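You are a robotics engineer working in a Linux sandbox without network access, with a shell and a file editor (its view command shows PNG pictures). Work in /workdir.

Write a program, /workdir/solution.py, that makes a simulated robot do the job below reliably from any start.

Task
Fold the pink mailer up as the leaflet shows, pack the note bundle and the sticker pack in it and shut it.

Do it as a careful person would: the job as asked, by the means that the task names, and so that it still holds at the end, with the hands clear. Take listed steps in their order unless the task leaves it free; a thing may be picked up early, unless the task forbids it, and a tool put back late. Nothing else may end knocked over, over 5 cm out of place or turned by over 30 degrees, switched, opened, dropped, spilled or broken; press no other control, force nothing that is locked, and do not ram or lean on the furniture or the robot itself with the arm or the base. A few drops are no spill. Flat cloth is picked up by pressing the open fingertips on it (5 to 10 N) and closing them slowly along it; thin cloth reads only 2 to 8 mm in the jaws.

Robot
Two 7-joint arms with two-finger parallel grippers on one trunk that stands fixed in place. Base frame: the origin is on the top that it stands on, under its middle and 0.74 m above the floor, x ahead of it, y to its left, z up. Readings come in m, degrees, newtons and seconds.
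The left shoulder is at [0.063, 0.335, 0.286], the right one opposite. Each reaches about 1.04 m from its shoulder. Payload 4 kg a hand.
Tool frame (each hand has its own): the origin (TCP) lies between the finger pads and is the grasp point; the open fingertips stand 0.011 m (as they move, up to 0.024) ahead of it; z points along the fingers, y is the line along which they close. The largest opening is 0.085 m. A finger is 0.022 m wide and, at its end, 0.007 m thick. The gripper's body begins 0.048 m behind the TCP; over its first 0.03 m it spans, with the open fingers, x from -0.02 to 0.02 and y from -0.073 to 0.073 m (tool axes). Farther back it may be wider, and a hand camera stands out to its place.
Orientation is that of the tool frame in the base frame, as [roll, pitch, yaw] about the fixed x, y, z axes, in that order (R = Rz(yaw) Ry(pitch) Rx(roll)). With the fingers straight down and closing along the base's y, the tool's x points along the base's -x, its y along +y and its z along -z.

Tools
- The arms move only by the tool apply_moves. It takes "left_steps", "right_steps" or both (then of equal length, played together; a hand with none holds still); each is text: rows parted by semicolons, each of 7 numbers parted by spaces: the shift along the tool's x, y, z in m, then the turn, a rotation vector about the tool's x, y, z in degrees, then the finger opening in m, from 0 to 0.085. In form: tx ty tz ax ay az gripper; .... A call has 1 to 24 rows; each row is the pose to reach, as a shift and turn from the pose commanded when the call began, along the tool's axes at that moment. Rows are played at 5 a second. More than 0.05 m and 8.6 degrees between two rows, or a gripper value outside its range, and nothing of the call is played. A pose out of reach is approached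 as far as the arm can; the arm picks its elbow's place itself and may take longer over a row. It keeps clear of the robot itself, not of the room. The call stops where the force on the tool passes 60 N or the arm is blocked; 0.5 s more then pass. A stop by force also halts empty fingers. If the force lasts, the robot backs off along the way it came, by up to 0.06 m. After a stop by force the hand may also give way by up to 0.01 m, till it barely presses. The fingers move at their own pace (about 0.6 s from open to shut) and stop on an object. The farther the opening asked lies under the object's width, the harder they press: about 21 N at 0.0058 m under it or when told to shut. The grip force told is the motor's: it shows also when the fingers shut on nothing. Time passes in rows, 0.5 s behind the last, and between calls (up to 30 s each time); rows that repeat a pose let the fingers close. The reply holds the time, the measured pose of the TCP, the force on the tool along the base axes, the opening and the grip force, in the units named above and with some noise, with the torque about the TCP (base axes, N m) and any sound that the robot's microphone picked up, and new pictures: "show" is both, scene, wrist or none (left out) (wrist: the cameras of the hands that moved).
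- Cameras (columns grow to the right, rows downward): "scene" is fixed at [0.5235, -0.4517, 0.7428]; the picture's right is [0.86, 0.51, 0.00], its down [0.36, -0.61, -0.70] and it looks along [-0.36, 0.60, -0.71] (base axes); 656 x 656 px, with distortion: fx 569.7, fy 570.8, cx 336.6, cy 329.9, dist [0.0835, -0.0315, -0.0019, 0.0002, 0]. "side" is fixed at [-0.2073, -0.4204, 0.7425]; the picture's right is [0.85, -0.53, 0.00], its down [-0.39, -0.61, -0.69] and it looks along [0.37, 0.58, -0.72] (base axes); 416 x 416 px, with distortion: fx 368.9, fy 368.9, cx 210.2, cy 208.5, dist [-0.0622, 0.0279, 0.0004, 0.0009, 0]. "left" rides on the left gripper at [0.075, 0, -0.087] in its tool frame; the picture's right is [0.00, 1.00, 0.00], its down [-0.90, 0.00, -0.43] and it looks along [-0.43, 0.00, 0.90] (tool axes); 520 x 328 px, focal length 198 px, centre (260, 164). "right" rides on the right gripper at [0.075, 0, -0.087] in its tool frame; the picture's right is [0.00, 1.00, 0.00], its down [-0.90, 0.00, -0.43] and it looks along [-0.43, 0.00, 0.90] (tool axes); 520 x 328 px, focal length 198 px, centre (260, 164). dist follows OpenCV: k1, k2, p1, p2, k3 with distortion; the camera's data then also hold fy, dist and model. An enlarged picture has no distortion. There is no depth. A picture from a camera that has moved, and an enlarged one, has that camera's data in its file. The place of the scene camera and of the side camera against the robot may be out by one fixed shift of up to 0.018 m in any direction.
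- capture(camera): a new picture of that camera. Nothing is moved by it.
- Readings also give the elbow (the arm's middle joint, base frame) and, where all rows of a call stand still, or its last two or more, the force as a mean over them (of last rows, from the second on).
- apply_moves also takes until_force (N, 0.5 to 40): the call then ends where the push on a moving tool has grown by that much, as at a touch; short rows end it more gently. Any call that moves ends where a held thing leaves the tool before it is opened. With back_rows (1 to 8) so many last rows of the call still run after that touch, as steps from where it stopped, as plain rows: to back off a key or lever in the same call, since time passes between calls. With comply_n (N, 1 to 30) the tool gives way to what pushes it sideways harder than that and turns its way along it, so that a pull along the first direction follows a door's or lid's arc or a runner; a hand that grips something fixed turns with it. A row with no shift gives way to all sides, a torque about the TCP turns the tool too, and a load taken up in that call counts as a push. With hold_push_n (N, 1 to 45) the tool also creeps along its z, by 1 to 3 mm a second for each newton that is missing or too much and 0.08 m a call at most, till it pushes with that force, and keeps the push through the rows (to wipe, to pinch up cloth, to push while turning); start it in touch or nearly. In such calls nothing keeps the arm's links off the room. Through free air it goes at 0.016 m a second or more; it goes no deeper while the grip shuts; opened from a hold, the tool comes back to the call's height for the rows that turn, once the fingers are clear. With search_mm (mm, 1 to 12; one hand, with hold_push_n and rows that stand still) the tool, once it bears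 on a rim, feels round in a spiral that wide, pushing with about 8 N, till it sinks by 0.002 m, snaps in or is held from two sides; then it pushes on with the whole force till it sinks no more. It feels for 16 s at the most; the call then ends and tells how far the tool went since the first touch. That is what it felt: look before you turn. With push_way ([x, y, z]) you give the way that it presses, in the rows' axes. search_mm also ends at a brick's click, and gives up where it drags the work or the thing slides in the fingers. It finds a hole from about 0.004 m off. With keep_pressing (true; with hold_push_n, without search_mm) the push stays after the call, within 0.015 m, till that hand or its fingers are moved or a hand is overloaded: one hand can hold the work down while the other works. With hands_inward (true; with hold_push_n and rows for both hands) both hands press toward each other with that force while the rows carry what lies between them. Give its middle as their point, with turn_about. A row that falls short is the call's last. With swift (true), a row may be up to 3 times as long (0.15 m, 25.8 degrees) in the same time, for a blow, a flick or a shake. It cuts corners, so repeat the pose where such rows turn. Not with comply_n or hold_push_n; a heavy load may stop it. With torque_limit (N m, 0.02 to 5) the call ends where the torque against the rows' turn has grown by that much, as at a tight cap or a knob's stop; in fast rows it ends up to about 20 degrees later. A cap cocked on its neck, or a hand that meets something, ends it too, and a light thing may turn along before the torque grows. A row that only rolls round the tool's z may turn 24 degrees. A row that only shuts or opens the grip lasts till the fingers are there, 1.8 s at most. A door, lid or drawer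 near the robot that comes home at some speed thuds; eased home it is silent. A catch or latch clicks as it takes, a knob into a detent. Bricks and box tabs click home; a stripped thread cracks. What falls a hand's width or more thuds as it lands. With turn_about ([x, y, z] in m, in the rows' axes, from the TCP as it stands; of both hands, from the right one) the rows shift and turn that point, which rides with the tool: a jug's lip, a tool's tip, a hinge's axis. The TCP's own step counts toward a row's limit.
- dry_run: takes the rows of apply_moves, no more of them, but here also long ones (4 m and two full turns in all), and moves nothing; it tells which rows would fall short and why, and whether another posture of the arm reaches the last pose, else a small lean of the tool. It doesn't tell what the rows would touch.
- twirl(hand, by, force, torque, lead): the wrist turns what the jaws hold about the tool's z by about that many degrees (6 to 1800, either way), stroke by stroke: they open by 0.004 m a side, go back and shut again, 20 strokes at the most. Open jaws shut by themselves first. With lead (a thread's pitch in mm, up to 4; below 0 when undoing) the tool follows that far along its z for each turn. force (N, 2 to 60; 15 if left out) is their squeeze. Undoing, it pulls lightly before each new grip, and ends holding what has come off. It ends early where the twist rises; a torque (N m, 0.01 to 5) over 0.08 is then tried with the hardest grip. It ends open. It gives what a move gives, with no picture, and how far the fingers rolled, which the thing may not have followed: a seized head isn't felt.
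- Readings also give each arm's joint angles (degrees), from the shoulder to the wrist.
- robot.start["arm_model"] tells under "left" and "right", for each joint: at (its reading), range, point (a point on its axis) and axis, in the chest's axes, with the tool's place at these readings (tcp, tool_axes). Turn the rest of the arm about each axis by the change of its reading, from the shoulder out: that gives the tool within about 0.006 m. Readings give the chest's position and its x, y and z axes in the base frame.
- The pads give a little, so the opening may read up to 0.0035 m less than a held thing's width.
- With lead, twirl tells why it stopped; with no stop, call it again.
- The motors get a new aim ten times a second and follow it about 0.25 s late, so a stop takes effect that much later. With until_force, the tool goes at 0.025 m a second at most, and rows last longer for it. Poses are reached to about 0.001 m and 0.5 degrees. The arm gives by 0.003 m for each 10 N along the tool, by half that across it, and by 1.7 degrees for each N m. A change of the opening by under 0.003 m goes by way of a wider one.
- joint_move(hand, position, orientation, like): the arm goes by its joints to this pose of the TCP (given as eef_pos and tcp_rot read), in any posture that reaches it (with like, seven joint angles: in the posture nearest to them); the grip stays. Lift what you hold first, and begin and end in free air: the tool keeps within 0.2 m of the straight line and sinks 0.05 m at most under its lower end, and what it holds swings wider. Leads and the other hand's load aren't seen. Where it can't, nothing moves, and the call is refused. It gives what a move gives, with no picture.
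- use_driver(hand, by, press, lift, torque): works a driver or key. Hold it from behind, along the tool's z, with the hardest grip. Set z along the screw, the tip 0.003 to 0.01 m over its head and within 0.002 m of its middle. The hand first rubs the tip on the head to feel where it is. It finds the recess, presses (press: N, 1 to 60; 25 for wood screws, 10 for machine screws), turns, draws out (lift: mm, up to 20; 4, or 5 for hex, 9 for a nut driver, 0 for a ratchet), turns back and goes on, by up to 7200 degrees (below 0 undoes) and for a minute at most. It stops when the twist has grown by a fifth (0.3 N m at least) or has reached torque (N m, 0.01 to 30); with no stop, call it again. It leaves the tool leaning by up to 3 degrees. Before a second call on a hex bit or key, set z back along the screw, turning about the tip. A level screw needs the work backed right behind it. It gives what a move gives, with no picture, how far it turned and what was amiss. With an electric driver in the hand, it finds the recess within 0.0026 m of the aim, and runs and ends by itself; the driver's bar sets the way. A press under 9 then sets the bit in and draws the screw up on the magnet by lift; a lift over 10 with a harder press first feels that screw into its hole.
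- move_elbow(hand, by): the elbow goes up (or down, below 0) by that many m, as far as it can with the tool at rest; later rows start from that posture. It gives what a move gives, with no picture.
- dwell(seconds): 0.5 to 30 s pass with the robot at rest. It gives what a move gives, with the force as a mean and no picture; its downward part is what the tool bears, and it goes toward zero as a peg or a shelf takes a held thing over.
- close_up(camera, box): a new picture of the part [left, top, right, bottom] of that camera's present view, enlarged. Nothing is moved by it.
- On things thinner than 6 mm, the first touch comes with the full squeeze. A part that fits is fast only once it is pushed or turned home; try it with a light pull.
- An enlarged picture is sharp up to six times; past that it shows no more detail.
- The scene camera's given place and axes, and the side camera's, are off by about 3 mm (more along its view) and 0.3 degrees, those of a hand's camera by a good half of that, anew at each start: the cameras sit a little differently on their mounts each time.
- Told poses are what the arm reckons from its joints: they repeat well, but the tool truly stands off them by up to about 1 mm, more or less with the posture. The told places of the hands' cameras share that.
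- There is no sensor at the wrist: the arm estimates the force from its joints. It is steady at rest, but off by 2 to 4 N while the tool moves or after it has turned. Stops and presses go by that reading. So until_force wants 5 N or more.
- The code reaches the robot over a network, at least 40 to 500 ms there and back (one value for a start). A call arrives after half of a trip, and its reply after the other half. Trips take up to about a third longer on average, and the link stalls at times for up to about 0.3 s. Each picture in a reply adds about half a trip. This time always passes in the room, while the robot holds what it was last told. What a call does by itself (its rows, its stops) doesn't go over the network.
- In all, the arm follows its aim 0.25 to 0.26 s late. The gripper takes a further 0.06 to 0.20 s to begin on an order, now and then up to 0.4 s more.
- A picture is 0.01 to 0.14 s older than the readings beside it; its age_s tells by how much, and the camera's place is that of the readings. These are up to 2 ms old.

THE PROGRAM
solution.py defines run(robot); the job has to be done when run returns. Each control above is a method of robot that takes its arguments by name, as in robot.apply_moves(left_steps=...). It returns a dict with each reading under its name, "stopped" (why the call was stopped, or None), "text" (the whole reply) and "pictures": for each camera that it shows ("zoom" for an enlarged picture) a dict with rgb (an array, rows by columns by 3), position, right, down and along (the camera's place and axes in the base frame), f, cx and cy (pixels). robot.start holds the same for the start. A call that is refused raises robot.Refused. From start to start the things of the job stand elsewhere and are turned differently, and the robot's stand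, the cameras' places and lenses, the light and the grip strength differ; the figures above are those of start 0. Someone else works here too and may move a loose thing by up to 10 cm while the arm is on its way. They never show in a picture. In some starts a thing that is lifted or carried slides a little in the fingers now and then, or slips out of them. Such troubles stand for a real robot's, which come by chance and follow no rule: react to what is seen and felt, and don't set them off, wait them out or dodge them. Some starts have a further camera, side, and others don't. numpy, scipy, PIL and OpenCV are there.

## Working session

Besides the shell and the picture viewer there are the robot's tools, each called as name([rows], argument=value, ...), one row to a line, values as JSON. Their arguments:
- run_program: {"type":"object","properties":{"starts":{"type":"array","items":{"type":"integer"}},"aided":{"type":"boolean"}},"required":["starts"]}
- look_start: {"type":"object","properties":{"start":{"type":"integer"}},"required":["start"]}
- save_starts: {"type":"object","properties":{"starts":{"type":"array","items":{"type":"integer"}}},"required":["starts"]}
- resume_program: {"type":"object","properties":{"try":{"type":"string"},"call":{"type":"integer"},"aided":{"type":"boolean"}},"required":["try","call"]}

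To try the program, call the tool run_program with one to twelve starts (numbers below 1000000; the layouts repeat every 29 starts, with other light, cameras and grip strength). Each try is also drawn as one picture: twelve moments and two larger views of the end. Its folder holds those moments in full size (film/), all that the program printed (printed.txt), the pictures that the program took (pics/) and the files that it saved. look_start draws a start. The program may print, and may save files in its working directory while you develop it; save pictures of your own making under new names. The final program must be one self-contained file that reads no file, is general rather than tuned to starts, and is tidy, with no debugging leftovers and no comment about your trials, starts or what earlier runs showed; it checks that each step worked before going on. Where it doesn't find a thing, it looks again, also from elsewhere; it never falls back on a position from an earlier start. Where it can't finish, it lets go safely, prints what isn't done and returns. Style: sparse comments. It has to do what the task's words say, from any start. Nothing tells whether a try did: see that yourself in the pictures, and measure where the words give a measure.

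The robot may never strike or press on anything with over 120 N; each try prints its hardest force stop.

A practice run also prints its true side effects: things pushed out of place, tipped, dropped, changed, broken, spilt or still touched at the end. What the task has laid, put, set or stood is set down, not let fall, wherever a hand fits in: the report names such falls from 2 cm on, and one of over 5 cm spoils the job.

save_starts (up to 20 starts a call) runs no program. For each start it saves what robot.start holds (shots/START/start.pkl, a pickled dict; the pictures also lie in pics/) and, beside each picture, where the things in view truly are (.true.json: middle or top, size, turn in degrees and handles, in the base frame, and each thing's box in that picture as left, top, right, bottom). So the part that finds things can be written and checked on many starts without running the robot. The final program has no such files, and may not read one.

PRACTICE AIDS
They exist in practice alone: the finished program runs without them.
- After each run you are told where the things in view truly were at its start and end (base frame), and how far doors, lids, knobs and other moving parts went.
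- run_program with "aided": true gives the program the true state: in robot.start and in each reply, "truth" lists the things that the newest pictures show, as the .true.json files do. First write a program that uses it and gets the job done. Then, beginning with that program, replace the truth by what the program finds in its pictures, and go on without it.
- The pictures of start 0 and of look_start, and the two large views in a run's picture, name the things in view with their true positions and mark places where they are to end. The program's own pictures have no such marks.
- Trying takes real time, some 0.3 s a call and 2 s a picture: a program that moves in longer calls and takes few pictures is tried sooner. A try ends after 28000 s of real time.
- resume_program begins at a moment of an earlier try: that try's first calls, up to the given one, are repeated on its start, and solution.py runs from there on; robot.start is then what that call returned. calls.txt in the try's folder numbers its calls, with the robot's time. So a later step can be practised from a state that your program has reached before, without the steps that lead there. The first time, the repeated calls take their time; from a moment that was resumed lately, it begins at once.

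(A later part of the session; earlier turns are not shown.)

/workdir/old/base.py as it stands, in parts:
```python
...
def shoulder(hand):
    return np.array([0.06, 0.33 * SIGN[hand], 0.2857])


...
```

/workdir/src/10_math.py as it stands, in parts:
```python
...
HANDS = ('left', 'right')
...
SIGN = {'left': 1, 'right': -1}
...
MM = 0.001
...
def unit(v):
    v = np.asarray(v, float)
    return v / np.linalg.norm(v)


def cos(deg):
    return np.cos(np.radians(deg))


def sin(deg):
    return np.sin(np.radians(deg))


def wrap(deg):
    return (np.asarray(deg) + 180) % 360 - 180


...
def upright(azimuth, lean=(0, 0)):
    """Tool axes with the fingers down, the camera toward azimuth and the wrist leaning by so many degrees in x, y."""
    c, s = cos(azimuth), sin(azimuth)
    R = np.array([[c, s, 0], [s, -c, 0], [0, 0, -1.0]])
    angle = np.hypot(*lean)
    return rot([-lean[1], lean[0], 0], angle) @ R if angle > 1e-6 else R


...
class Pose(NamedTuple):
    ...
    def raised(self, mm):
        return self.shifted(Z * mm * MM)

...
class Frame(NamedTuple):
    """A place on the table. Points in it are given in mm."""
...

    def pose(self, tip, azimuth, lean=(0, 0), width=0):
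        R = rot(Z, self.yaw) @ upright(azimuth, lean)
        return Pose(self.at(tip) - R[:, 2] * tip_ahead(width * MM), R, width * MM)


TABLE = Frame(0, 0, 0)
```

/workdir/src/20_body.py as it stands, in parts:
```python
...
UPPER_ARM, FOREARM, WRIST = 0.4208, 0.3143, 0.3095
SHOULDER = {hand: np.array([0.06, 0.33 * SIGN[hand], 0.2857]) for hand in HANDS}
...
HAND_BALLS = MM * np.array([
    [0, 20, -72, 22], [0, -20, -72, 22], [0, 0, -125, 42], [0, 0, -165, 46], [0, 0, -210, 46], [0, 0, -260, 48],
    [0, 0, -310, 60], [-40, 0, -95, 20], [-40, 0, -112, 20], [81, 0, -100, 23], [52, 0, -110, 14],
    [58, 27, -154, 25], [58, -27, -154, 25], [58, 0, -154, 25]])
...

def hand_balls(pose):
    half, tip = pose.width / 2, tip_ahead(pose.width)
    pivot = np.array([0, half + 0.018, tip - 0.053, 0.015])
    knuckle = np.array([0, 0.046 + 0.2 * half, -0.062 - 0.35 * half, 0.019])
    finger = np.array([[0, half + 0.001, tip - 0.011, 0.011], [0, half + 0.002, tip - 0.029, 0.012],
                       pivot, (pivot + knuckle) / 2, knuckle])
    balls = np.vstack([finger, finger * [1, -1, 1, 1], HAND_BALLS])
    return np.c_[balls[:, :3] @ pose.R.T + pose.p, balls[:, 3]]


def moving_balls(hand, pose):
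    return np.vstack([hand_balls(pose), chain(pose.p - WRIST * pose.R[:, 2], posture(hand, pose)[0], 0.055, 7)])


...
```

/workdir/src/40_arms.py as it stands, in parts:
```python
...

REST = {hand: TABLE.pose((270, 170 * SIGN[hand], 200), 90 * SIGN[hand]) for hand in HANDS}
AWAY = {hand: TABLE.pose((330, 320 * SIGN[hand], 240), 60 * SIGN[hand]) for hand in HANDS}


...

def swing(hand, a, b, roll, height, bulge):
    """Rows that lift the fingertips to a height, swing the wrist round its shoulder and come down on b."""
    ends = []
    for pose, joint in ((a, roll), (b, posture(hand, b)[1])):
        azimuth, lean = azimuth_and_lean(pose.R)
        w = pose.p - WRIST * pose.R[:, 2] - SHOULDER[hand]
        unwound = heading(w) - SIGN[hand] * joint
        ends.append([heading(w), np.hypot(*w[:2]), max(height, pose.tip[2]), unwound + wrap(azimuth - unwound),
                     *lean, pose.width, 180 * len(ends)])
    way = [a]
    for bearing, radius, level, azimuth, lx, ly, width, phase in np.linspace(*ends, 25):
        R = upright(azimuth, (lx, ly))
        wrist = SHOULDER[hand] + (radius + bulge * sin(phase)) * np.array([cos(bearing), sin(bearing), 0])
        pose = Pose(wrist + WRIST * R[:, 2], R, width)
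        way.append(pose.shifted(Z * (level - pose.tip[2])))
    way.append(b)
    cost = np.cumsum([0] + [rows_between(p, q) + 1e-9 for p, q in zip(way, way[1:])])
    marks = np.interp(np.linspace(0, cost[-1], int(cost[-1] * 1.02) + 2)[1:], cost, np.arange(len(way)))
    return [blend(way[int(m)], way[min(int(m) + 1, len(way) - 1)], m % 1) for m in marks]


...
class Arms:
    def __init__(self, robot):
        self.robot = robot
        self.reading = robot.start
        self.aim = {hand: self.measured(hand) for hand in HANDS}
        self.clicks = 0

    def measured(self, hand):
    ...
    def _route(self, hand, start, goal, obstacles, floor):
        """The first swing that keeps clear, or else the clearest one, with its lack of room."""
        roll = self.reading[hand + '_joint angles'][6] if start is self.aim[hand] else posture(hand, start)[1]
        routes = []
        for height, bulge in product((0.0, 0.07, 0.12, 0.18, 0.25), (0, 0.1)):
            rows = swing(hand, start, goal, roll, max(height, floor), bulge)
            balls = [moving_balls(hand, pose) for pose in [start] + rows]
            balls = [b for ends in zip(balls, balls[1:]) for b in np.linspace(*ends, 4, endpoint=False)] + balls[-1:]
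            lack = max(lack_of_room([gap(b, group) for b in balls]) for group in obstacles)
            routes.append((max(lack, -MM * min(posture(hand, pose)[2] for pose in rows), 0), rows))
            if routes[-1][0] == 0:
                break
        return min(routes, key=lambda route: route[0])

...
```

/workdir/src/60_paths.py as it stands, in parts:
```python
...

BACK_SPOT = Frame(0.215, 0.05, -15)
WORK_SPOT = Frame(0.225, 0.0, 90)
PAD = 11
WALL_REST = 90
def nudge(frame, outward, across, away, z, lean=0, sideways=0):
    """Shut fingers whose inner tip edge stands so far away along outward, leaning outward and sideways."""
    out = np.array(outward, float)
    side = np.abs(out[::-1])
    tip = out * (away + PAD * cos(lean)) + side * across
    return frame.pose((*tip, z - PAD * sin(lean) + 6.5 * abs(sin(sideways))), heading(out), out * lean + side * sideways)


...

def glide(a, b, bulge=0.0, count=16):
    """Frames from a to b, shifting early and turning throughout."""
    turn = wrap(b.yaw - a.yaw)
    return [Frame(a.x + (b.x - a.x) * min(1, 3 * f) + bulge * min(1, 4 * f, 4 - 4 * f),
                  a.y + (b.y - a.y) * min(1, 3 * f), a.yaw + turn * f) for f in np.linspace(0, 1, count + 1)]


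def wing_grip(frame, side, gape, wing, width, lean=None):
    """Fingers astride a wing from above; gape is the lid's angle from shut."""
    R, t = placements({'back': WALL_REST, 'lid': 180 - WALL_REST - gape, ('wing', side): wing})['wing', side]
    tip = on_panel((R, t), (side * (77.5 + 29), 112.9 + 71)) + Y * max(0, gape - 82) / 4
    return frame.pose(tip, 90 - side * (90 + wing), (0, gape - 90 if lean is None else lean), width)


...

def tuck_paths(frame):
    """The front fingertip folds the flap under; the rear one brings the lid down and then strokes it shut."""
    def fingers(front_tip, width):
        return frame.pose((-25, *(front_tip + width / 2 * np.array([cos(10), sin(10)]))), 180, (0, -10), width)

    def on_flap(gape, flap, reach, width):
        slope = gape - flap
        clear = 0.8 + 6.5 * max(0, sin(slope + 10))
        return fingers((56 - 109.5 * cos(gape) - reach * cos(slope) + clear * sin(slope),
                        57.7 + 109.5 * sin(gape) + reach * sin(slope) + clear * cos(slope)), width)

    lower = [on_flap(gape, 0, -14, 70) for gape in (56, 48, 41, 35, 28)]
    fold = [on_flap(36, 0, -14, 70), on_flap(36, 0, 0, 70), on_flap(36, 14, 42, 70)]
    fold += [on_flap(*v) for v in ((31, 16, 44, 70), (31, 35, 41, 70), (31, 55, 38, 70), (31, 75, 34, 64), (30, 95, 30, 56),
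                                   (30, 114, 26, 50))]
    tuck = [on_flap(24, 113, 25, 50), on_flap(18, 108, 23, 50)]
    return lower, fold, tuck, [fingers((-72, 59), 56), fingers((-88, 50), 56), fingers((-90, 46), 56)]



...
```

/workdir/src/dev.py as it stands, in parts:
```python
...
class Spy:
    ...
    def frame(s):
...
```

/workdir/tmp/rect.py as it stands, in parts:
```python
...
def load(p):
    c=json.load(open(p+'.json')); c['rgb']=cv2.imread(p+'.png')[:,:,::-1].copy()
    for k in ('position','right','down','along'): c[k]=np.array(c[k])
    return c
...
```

View /workdir/tmp/m.png

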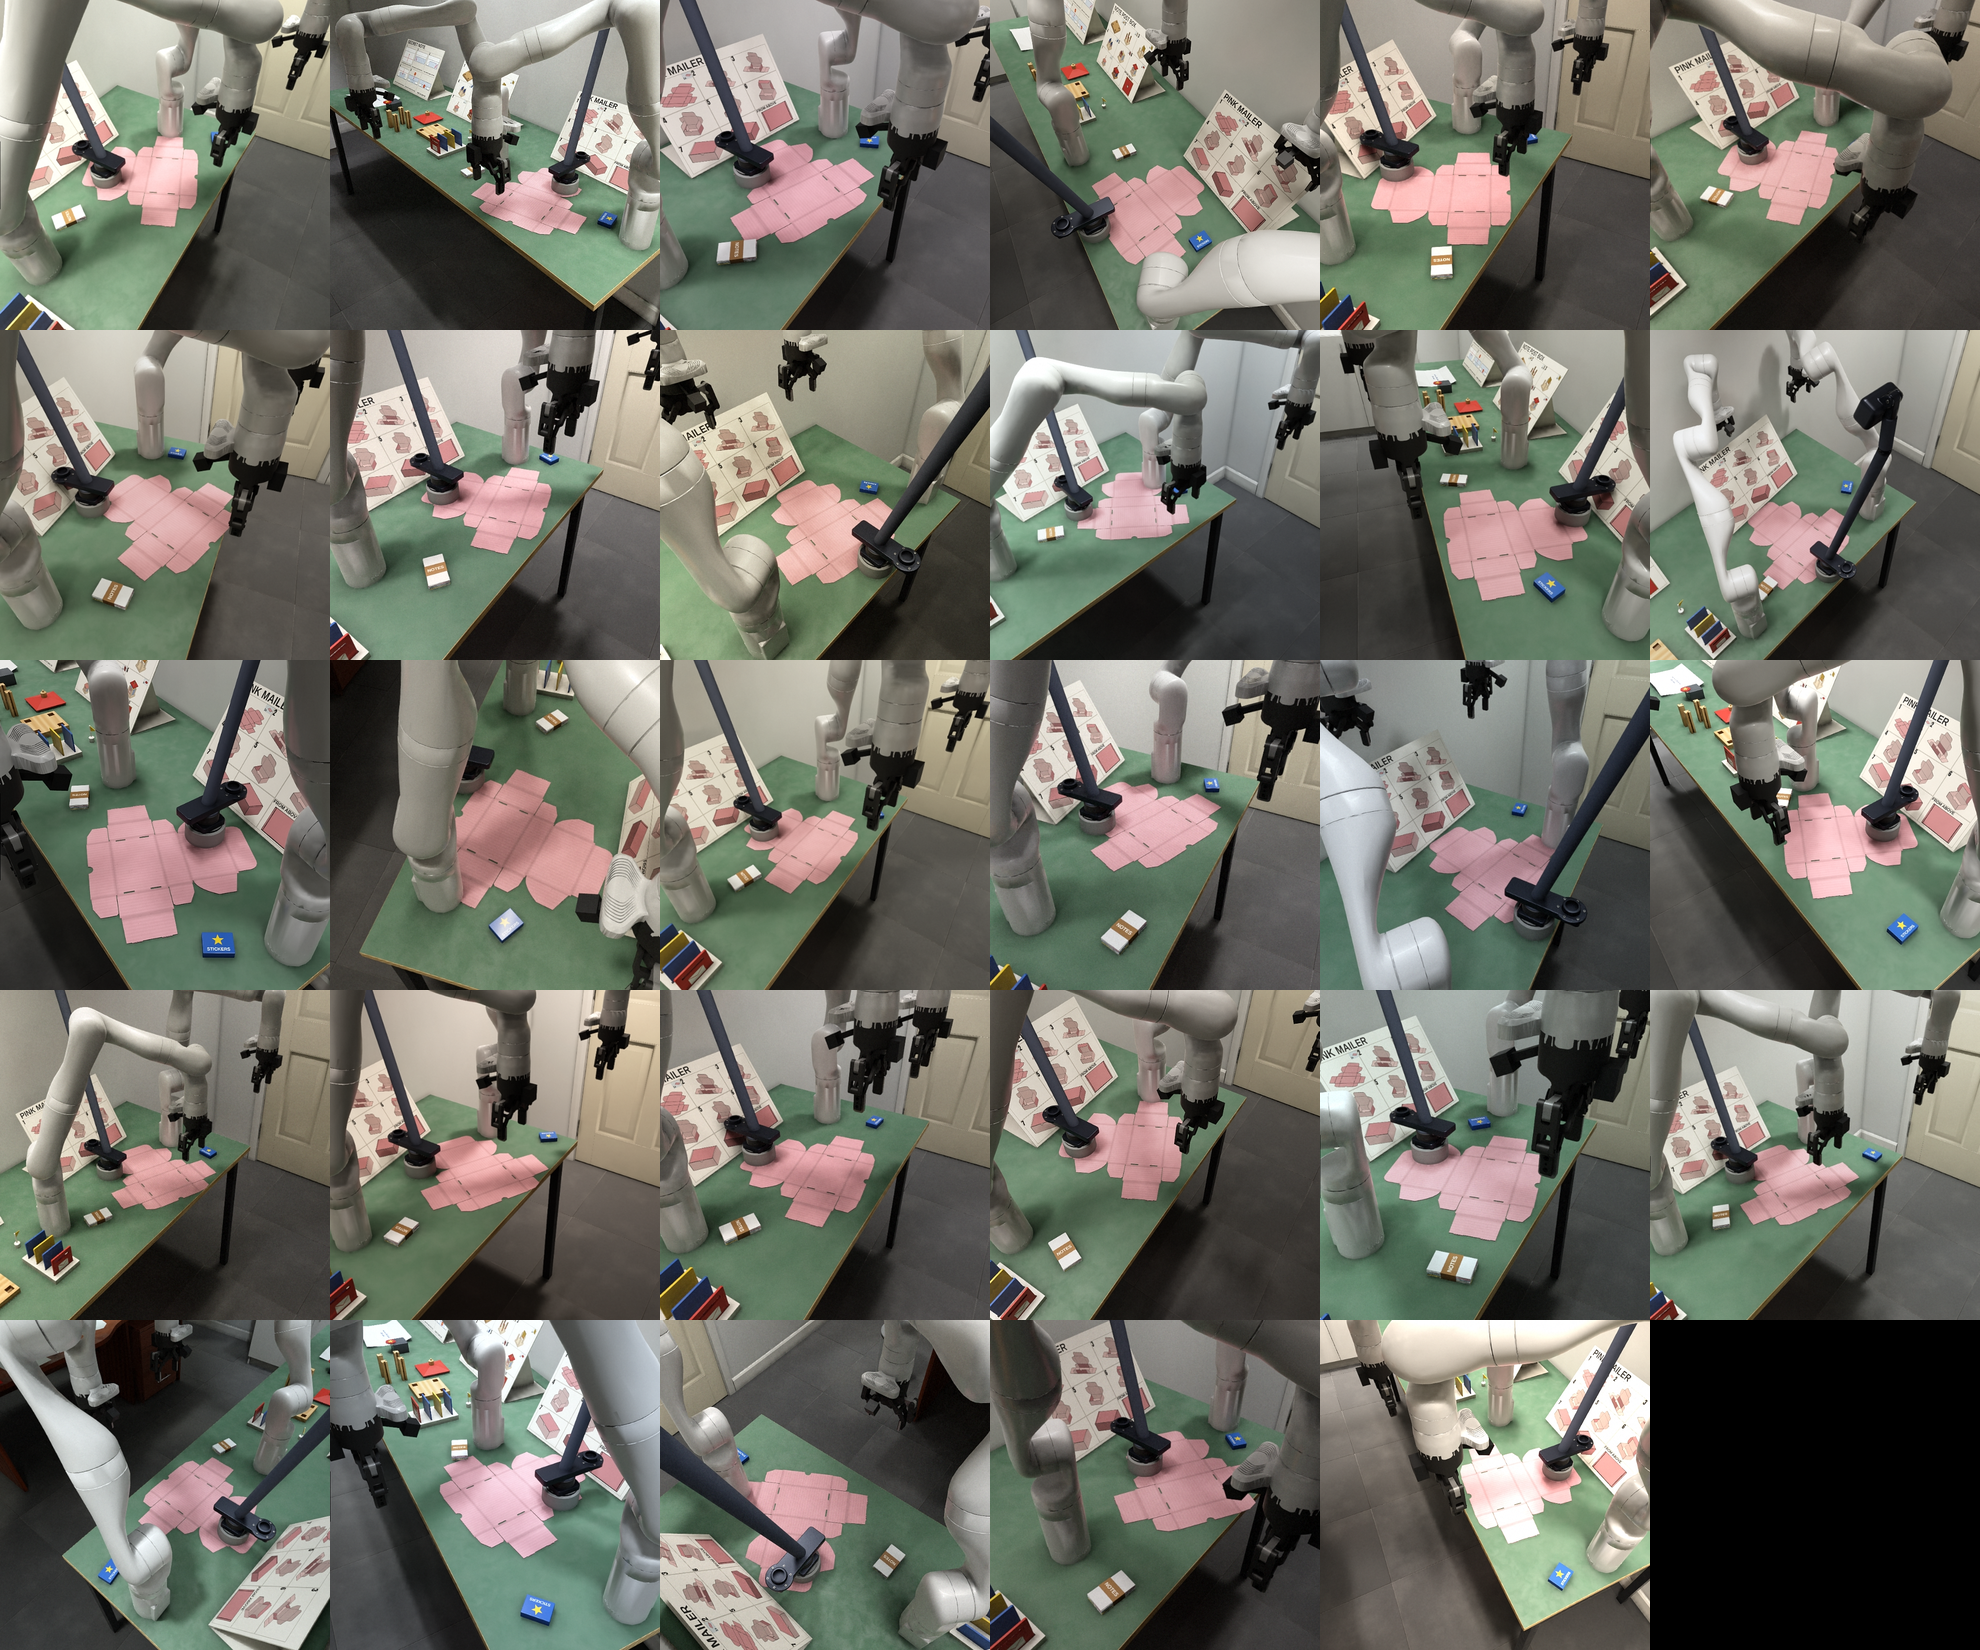

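```bash
cd /workdir && cp -r src old/src_037 && python3 - <<'EOF'
import re
p='src/60_paths.py'; s=open(p).read()
s=s.replace("""BACK_SPOT = Frame(0.215, 0.05, -15)
WORK_SPOT = Frame(0.225, 0.0, 90)
""","""FRONT_SPOT = Frame(0.185, 0.05, -28)
BACK_SPOT = Frame(0.19, 0.05, -15)
WORK_SPOT = Frame(0.225, 0.0, 90)
FLAT_LANE = [Frame(0.115, -0.02, -75), Frame(0.13, 0.02, -52), Frame(0.195, 0.02, 0), Frame(0.21, 0.02, 60)]
RAISED_LANE = [Frame(0.19, 0.08, 25), Frame(0.25, 0.07, 62)]
""")
a=s.index('def glide'); b=s.index('def wing_grip')
s=s[:a]+'''def glide(a, b, lane):
    """Frames from a to b, by way of those in the lane whose turn lies between theirs."""
    vias = [frame for frame in lane if min(a.yaw, b.yaw) + 8 < frame.yaw < max(a.yaw, b.yaw) - 8]
    stops = [a, *sorted(vias, key=lambda frame: abs(frame.yaw - a.yaw)), b]
    return [Frame(*v) for p, q in zip(stops, stops[1:]) for v in np.linspace(p, q, 6, endpoint=False)] + [b]


def peg(hand, frame, play=0):
    """Shut fingers that stand on the table in an inside corner of the flat blank, leaning off their shoulder."""
    at = frame.at({'left': (-86 - play, 229 + play, 0), 'right': (115 + 1.5 * play, 118.5 + play / 2, 0)}[hand])
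    out = (at - SHOULDER[hand])[:2]
    lean = unit(out) * np.degrees(np.arcsin(max(0, 0.27 - np.linalg.norm(out)) / (WRIST + 0.024)))
    corner = np.abs(upright(frame.yaw, lean)[2, :2]) @ (PAD, 6.5)
    return TABLE.pose(at / MM + Z * (corner - 0.9), frame.yaw, lean)


def item_grip(place, width, along, across, floor=0):
    """Fingers at the long sides of an item, with the wrist leaning along and across it."""
    z = floor + 4.5 + PAD * abs(sin(along)) + width / 2 * abs(sin(across))
    return place.pose((0, 0, z), 0, (along, across), width)


'''+s[b:]
a=s.index('def tuck_paths')
s=s[:a]+'''def lid_fingers(frame, front_tip, width):
    return frame.pose((-25, *(front_tip + width / 2 * np.array([cos(10), sin(10)]))), 180, (0, -10), width)


def on_flap(frame, gape, flap, reach, width):
    """Open fingers over the lid, the front one so far down the flap's outer face."""
    slope = gape - flap
    clear = 0.8 + 6.5 * max(0, sin(slope + 10))
    return lid_fingers(frame, (56 - 109.5 * cos(gape) - reach * cos(slope) + clear * sin(slope),
                               57.7 + 109.5 * sin(gape) + reach * sin(slope) + clear * cos(slope)), width)


def lid_paths(frame):
    return [on_flap(frame, gape, 0, -14, 70) for gape in (60, 52, 45)], [on_flap(frame, gape, 0, -14, 70) for gape in (35, 24, 12, 1)]


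def flap_crease_paths(frame, edge_z):
    """A push on the flap's free edge buckles the lid at the flap's crease."""
    def finger(away, z):
        return nudge(frame, (0, -1), -10, away, z, 0, -14)

    z = edge_z - 13
    return finger(116, 75), [finger(108, z), finger(88, z), finger(68, max(z / 2 + 30, 60)), finger(46, 60)], [finger(75, 62), finger(105, 75)]


def tuck_paths(frame):
    """The front fingertip folds the flap under; the rear one brings the lid down and then strokes it shut."""
    tuck = [on_flap(frame, *v) for v in ((31, 55, 38, 70), (31, 75, 34, 64), (30, 95, 30, 56), (30, 115, 26, 50),
                                         (24, 114, 25, 50), (18, 108, 23, 50))]
    return tuck[0].raised(30), tuck + [lid_fingers(frame, tip, 56) for tip in ((-72, 59), (-88, 50), (-90, 47))]


'''
open(p,'w').write(s)

p='src/40_arms.py'; s=open(p).read()
s=s.replace("""REST = {hand: TABLE.pose((270, 170 * SIGN[hand], 200), 90 * SIGN[hand]) for hand in HANDS}
AWAY = {hand: TABLE.pose((330, 320 * SIGN[hand], 240), 60 * SIGN[hand]) for hand in HANDS}
""","""def mirrored(x, y, z, azimuth):
    return {hand: TABLE.pose((x, y * SIGN[hand], z), azimuth * SIGN[hand], width=85) for hand in HANDS}


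REST = mirrored(280, 150, 210, 90)
AWAY = mirrored(330, 320, 240, 60)
FAR = mirrored(270, 520, 260, 40)
""")
s=s.replace('''def swing(hand, a, b, roll, height, bulge):
    """Rows that lift the fingertips to a height, swing the wrist round its shoulder and come down on b."""''','''def swing(hand, a, b, roll, height, bulge, straight):
    """Rows that lift the fingertips to a height, go straight or round the shoulder and come down on b."""''')
s=s.replace('''        pose = Pose(wrist + WRIST * R[:, 2], R, width)
''','''        pose = Pose(a.p + (b.p - a.p) * phase / 180 + X * bulge * sin(phase) if straight else wrist + WRIST * R[:, 2], R, width)
''')
s=s.replace('''        self.clicks = 0
''','''        self.load = {hand: np.zeros((0, 4)) for hand in HANDS}
        self.clicks = 0
''')
s=s.replace('''        for height, bulge in product((0.0, 0.07, 0.12, 0.18, 0.25), (0, 0.1)):
            rows = swing(hand, start, goal, roll, max(height, floor), bulge)
            balls = [moving_balls(hand, pose) for pose in [start] + rows]
''','''        load = self.load[hand]
        for height, bulge in product((0.0, 0.07, 0.12, 0.18, 0.25), (0, 0.05, 0.1, 0.15) if len(load) else (0, 0.1)):
            rows = swing(hand, start, goal, roll, max(height, floor), bulge, len(load) > 0)
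            balls = [np.vstack([moving_balls(hand, pose), carried(load, pose)]) for pose in [start] + rows]
''')
open(p,'w').write(s)

p='src/20_body.py'; s=open(p).read()
s=s.replace('''def hand_balls(pose):''','''def carried(balls, pose):
    return np.c_[balls[:, :3] @ pose.R.T + pose.p, balls[:, 3]]


def hand_balls(pose):''')
s=s.replace('''    balls = np.vstack([finger, finger * [1, -1, 1, 1], HAND_BALLS])
    return np.c_[balls[:, :3] @ pose.R.T + pose.p, balls[:, 3]]
''','''    return carried(np.vstack([finger, finger * [1, -1, 1, 1], HAND_BALLS]), pose)
''')
open(p,'w').write(s)

p='src/10_math.py'; s=open(p).read()
s=s.replace('''    def pose(self, tip''','''    def within(self, x, y, yaw):
        return Frame(*self.at((x, y, 0))[:2], self.yaw + yaw)

    def offset(self, other, radius=150):
        """How far, in mm, points at this radius may lie from their places in the other frame."""
        return np.hypot(self.x - other.x, self.y - other.y) / MM + radius * np.radians(abs(wrap(self.yaw - other.yaw)))

    def pose(self, tip''')
open(p,'w').write(s)

p='src/30_card.py'; s=open(p).read()
s+='''ITEMS = {'note bundle': (86, 49), 'sticker pack': (60, 44)}
ITEM_HEIGHT = 17


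def item_balls(name, place):
    x, y = np.array(ITEMS[name]) / 2 - 7
    points = place.at([(*p, ITEM_HEIGHT / 2) for p in product(np.linspace(-x, x, 5), (-y, 0, y))])
    return np.c_[points, np.full(len(points), 0.009)]


'''
open(p,'w').write(s)
EOF
tail -20 src/30_card.py
```

```text
DOTS = {name: _dots(panel.outline) for name, panel in PANELS.items()}


def card_balls(frame, angles, names=PANELS):
    placed = placements(angles)
    points = frame.at(np.vstack([on_panel(placed[name], DOTS[name]) for name in names]))
    return np.c_[points, np.full(len(points), 0.001)]


ITEMS = {'note bundle': (86, 49), 'sticker pack': (60, 44)}
ITEM_HEIGHT = 17


def item_balls(name, place):
    x, y = np.array(ITEMS[name]) / 2 - 7
    points = place.at([(*p, ITEM_HEIGHT / 2) for p in product(np.linspace(-x, x, 5), (-y, 0, y))])
    return np.c_[points, np.full(len(points), 0.009)]
```

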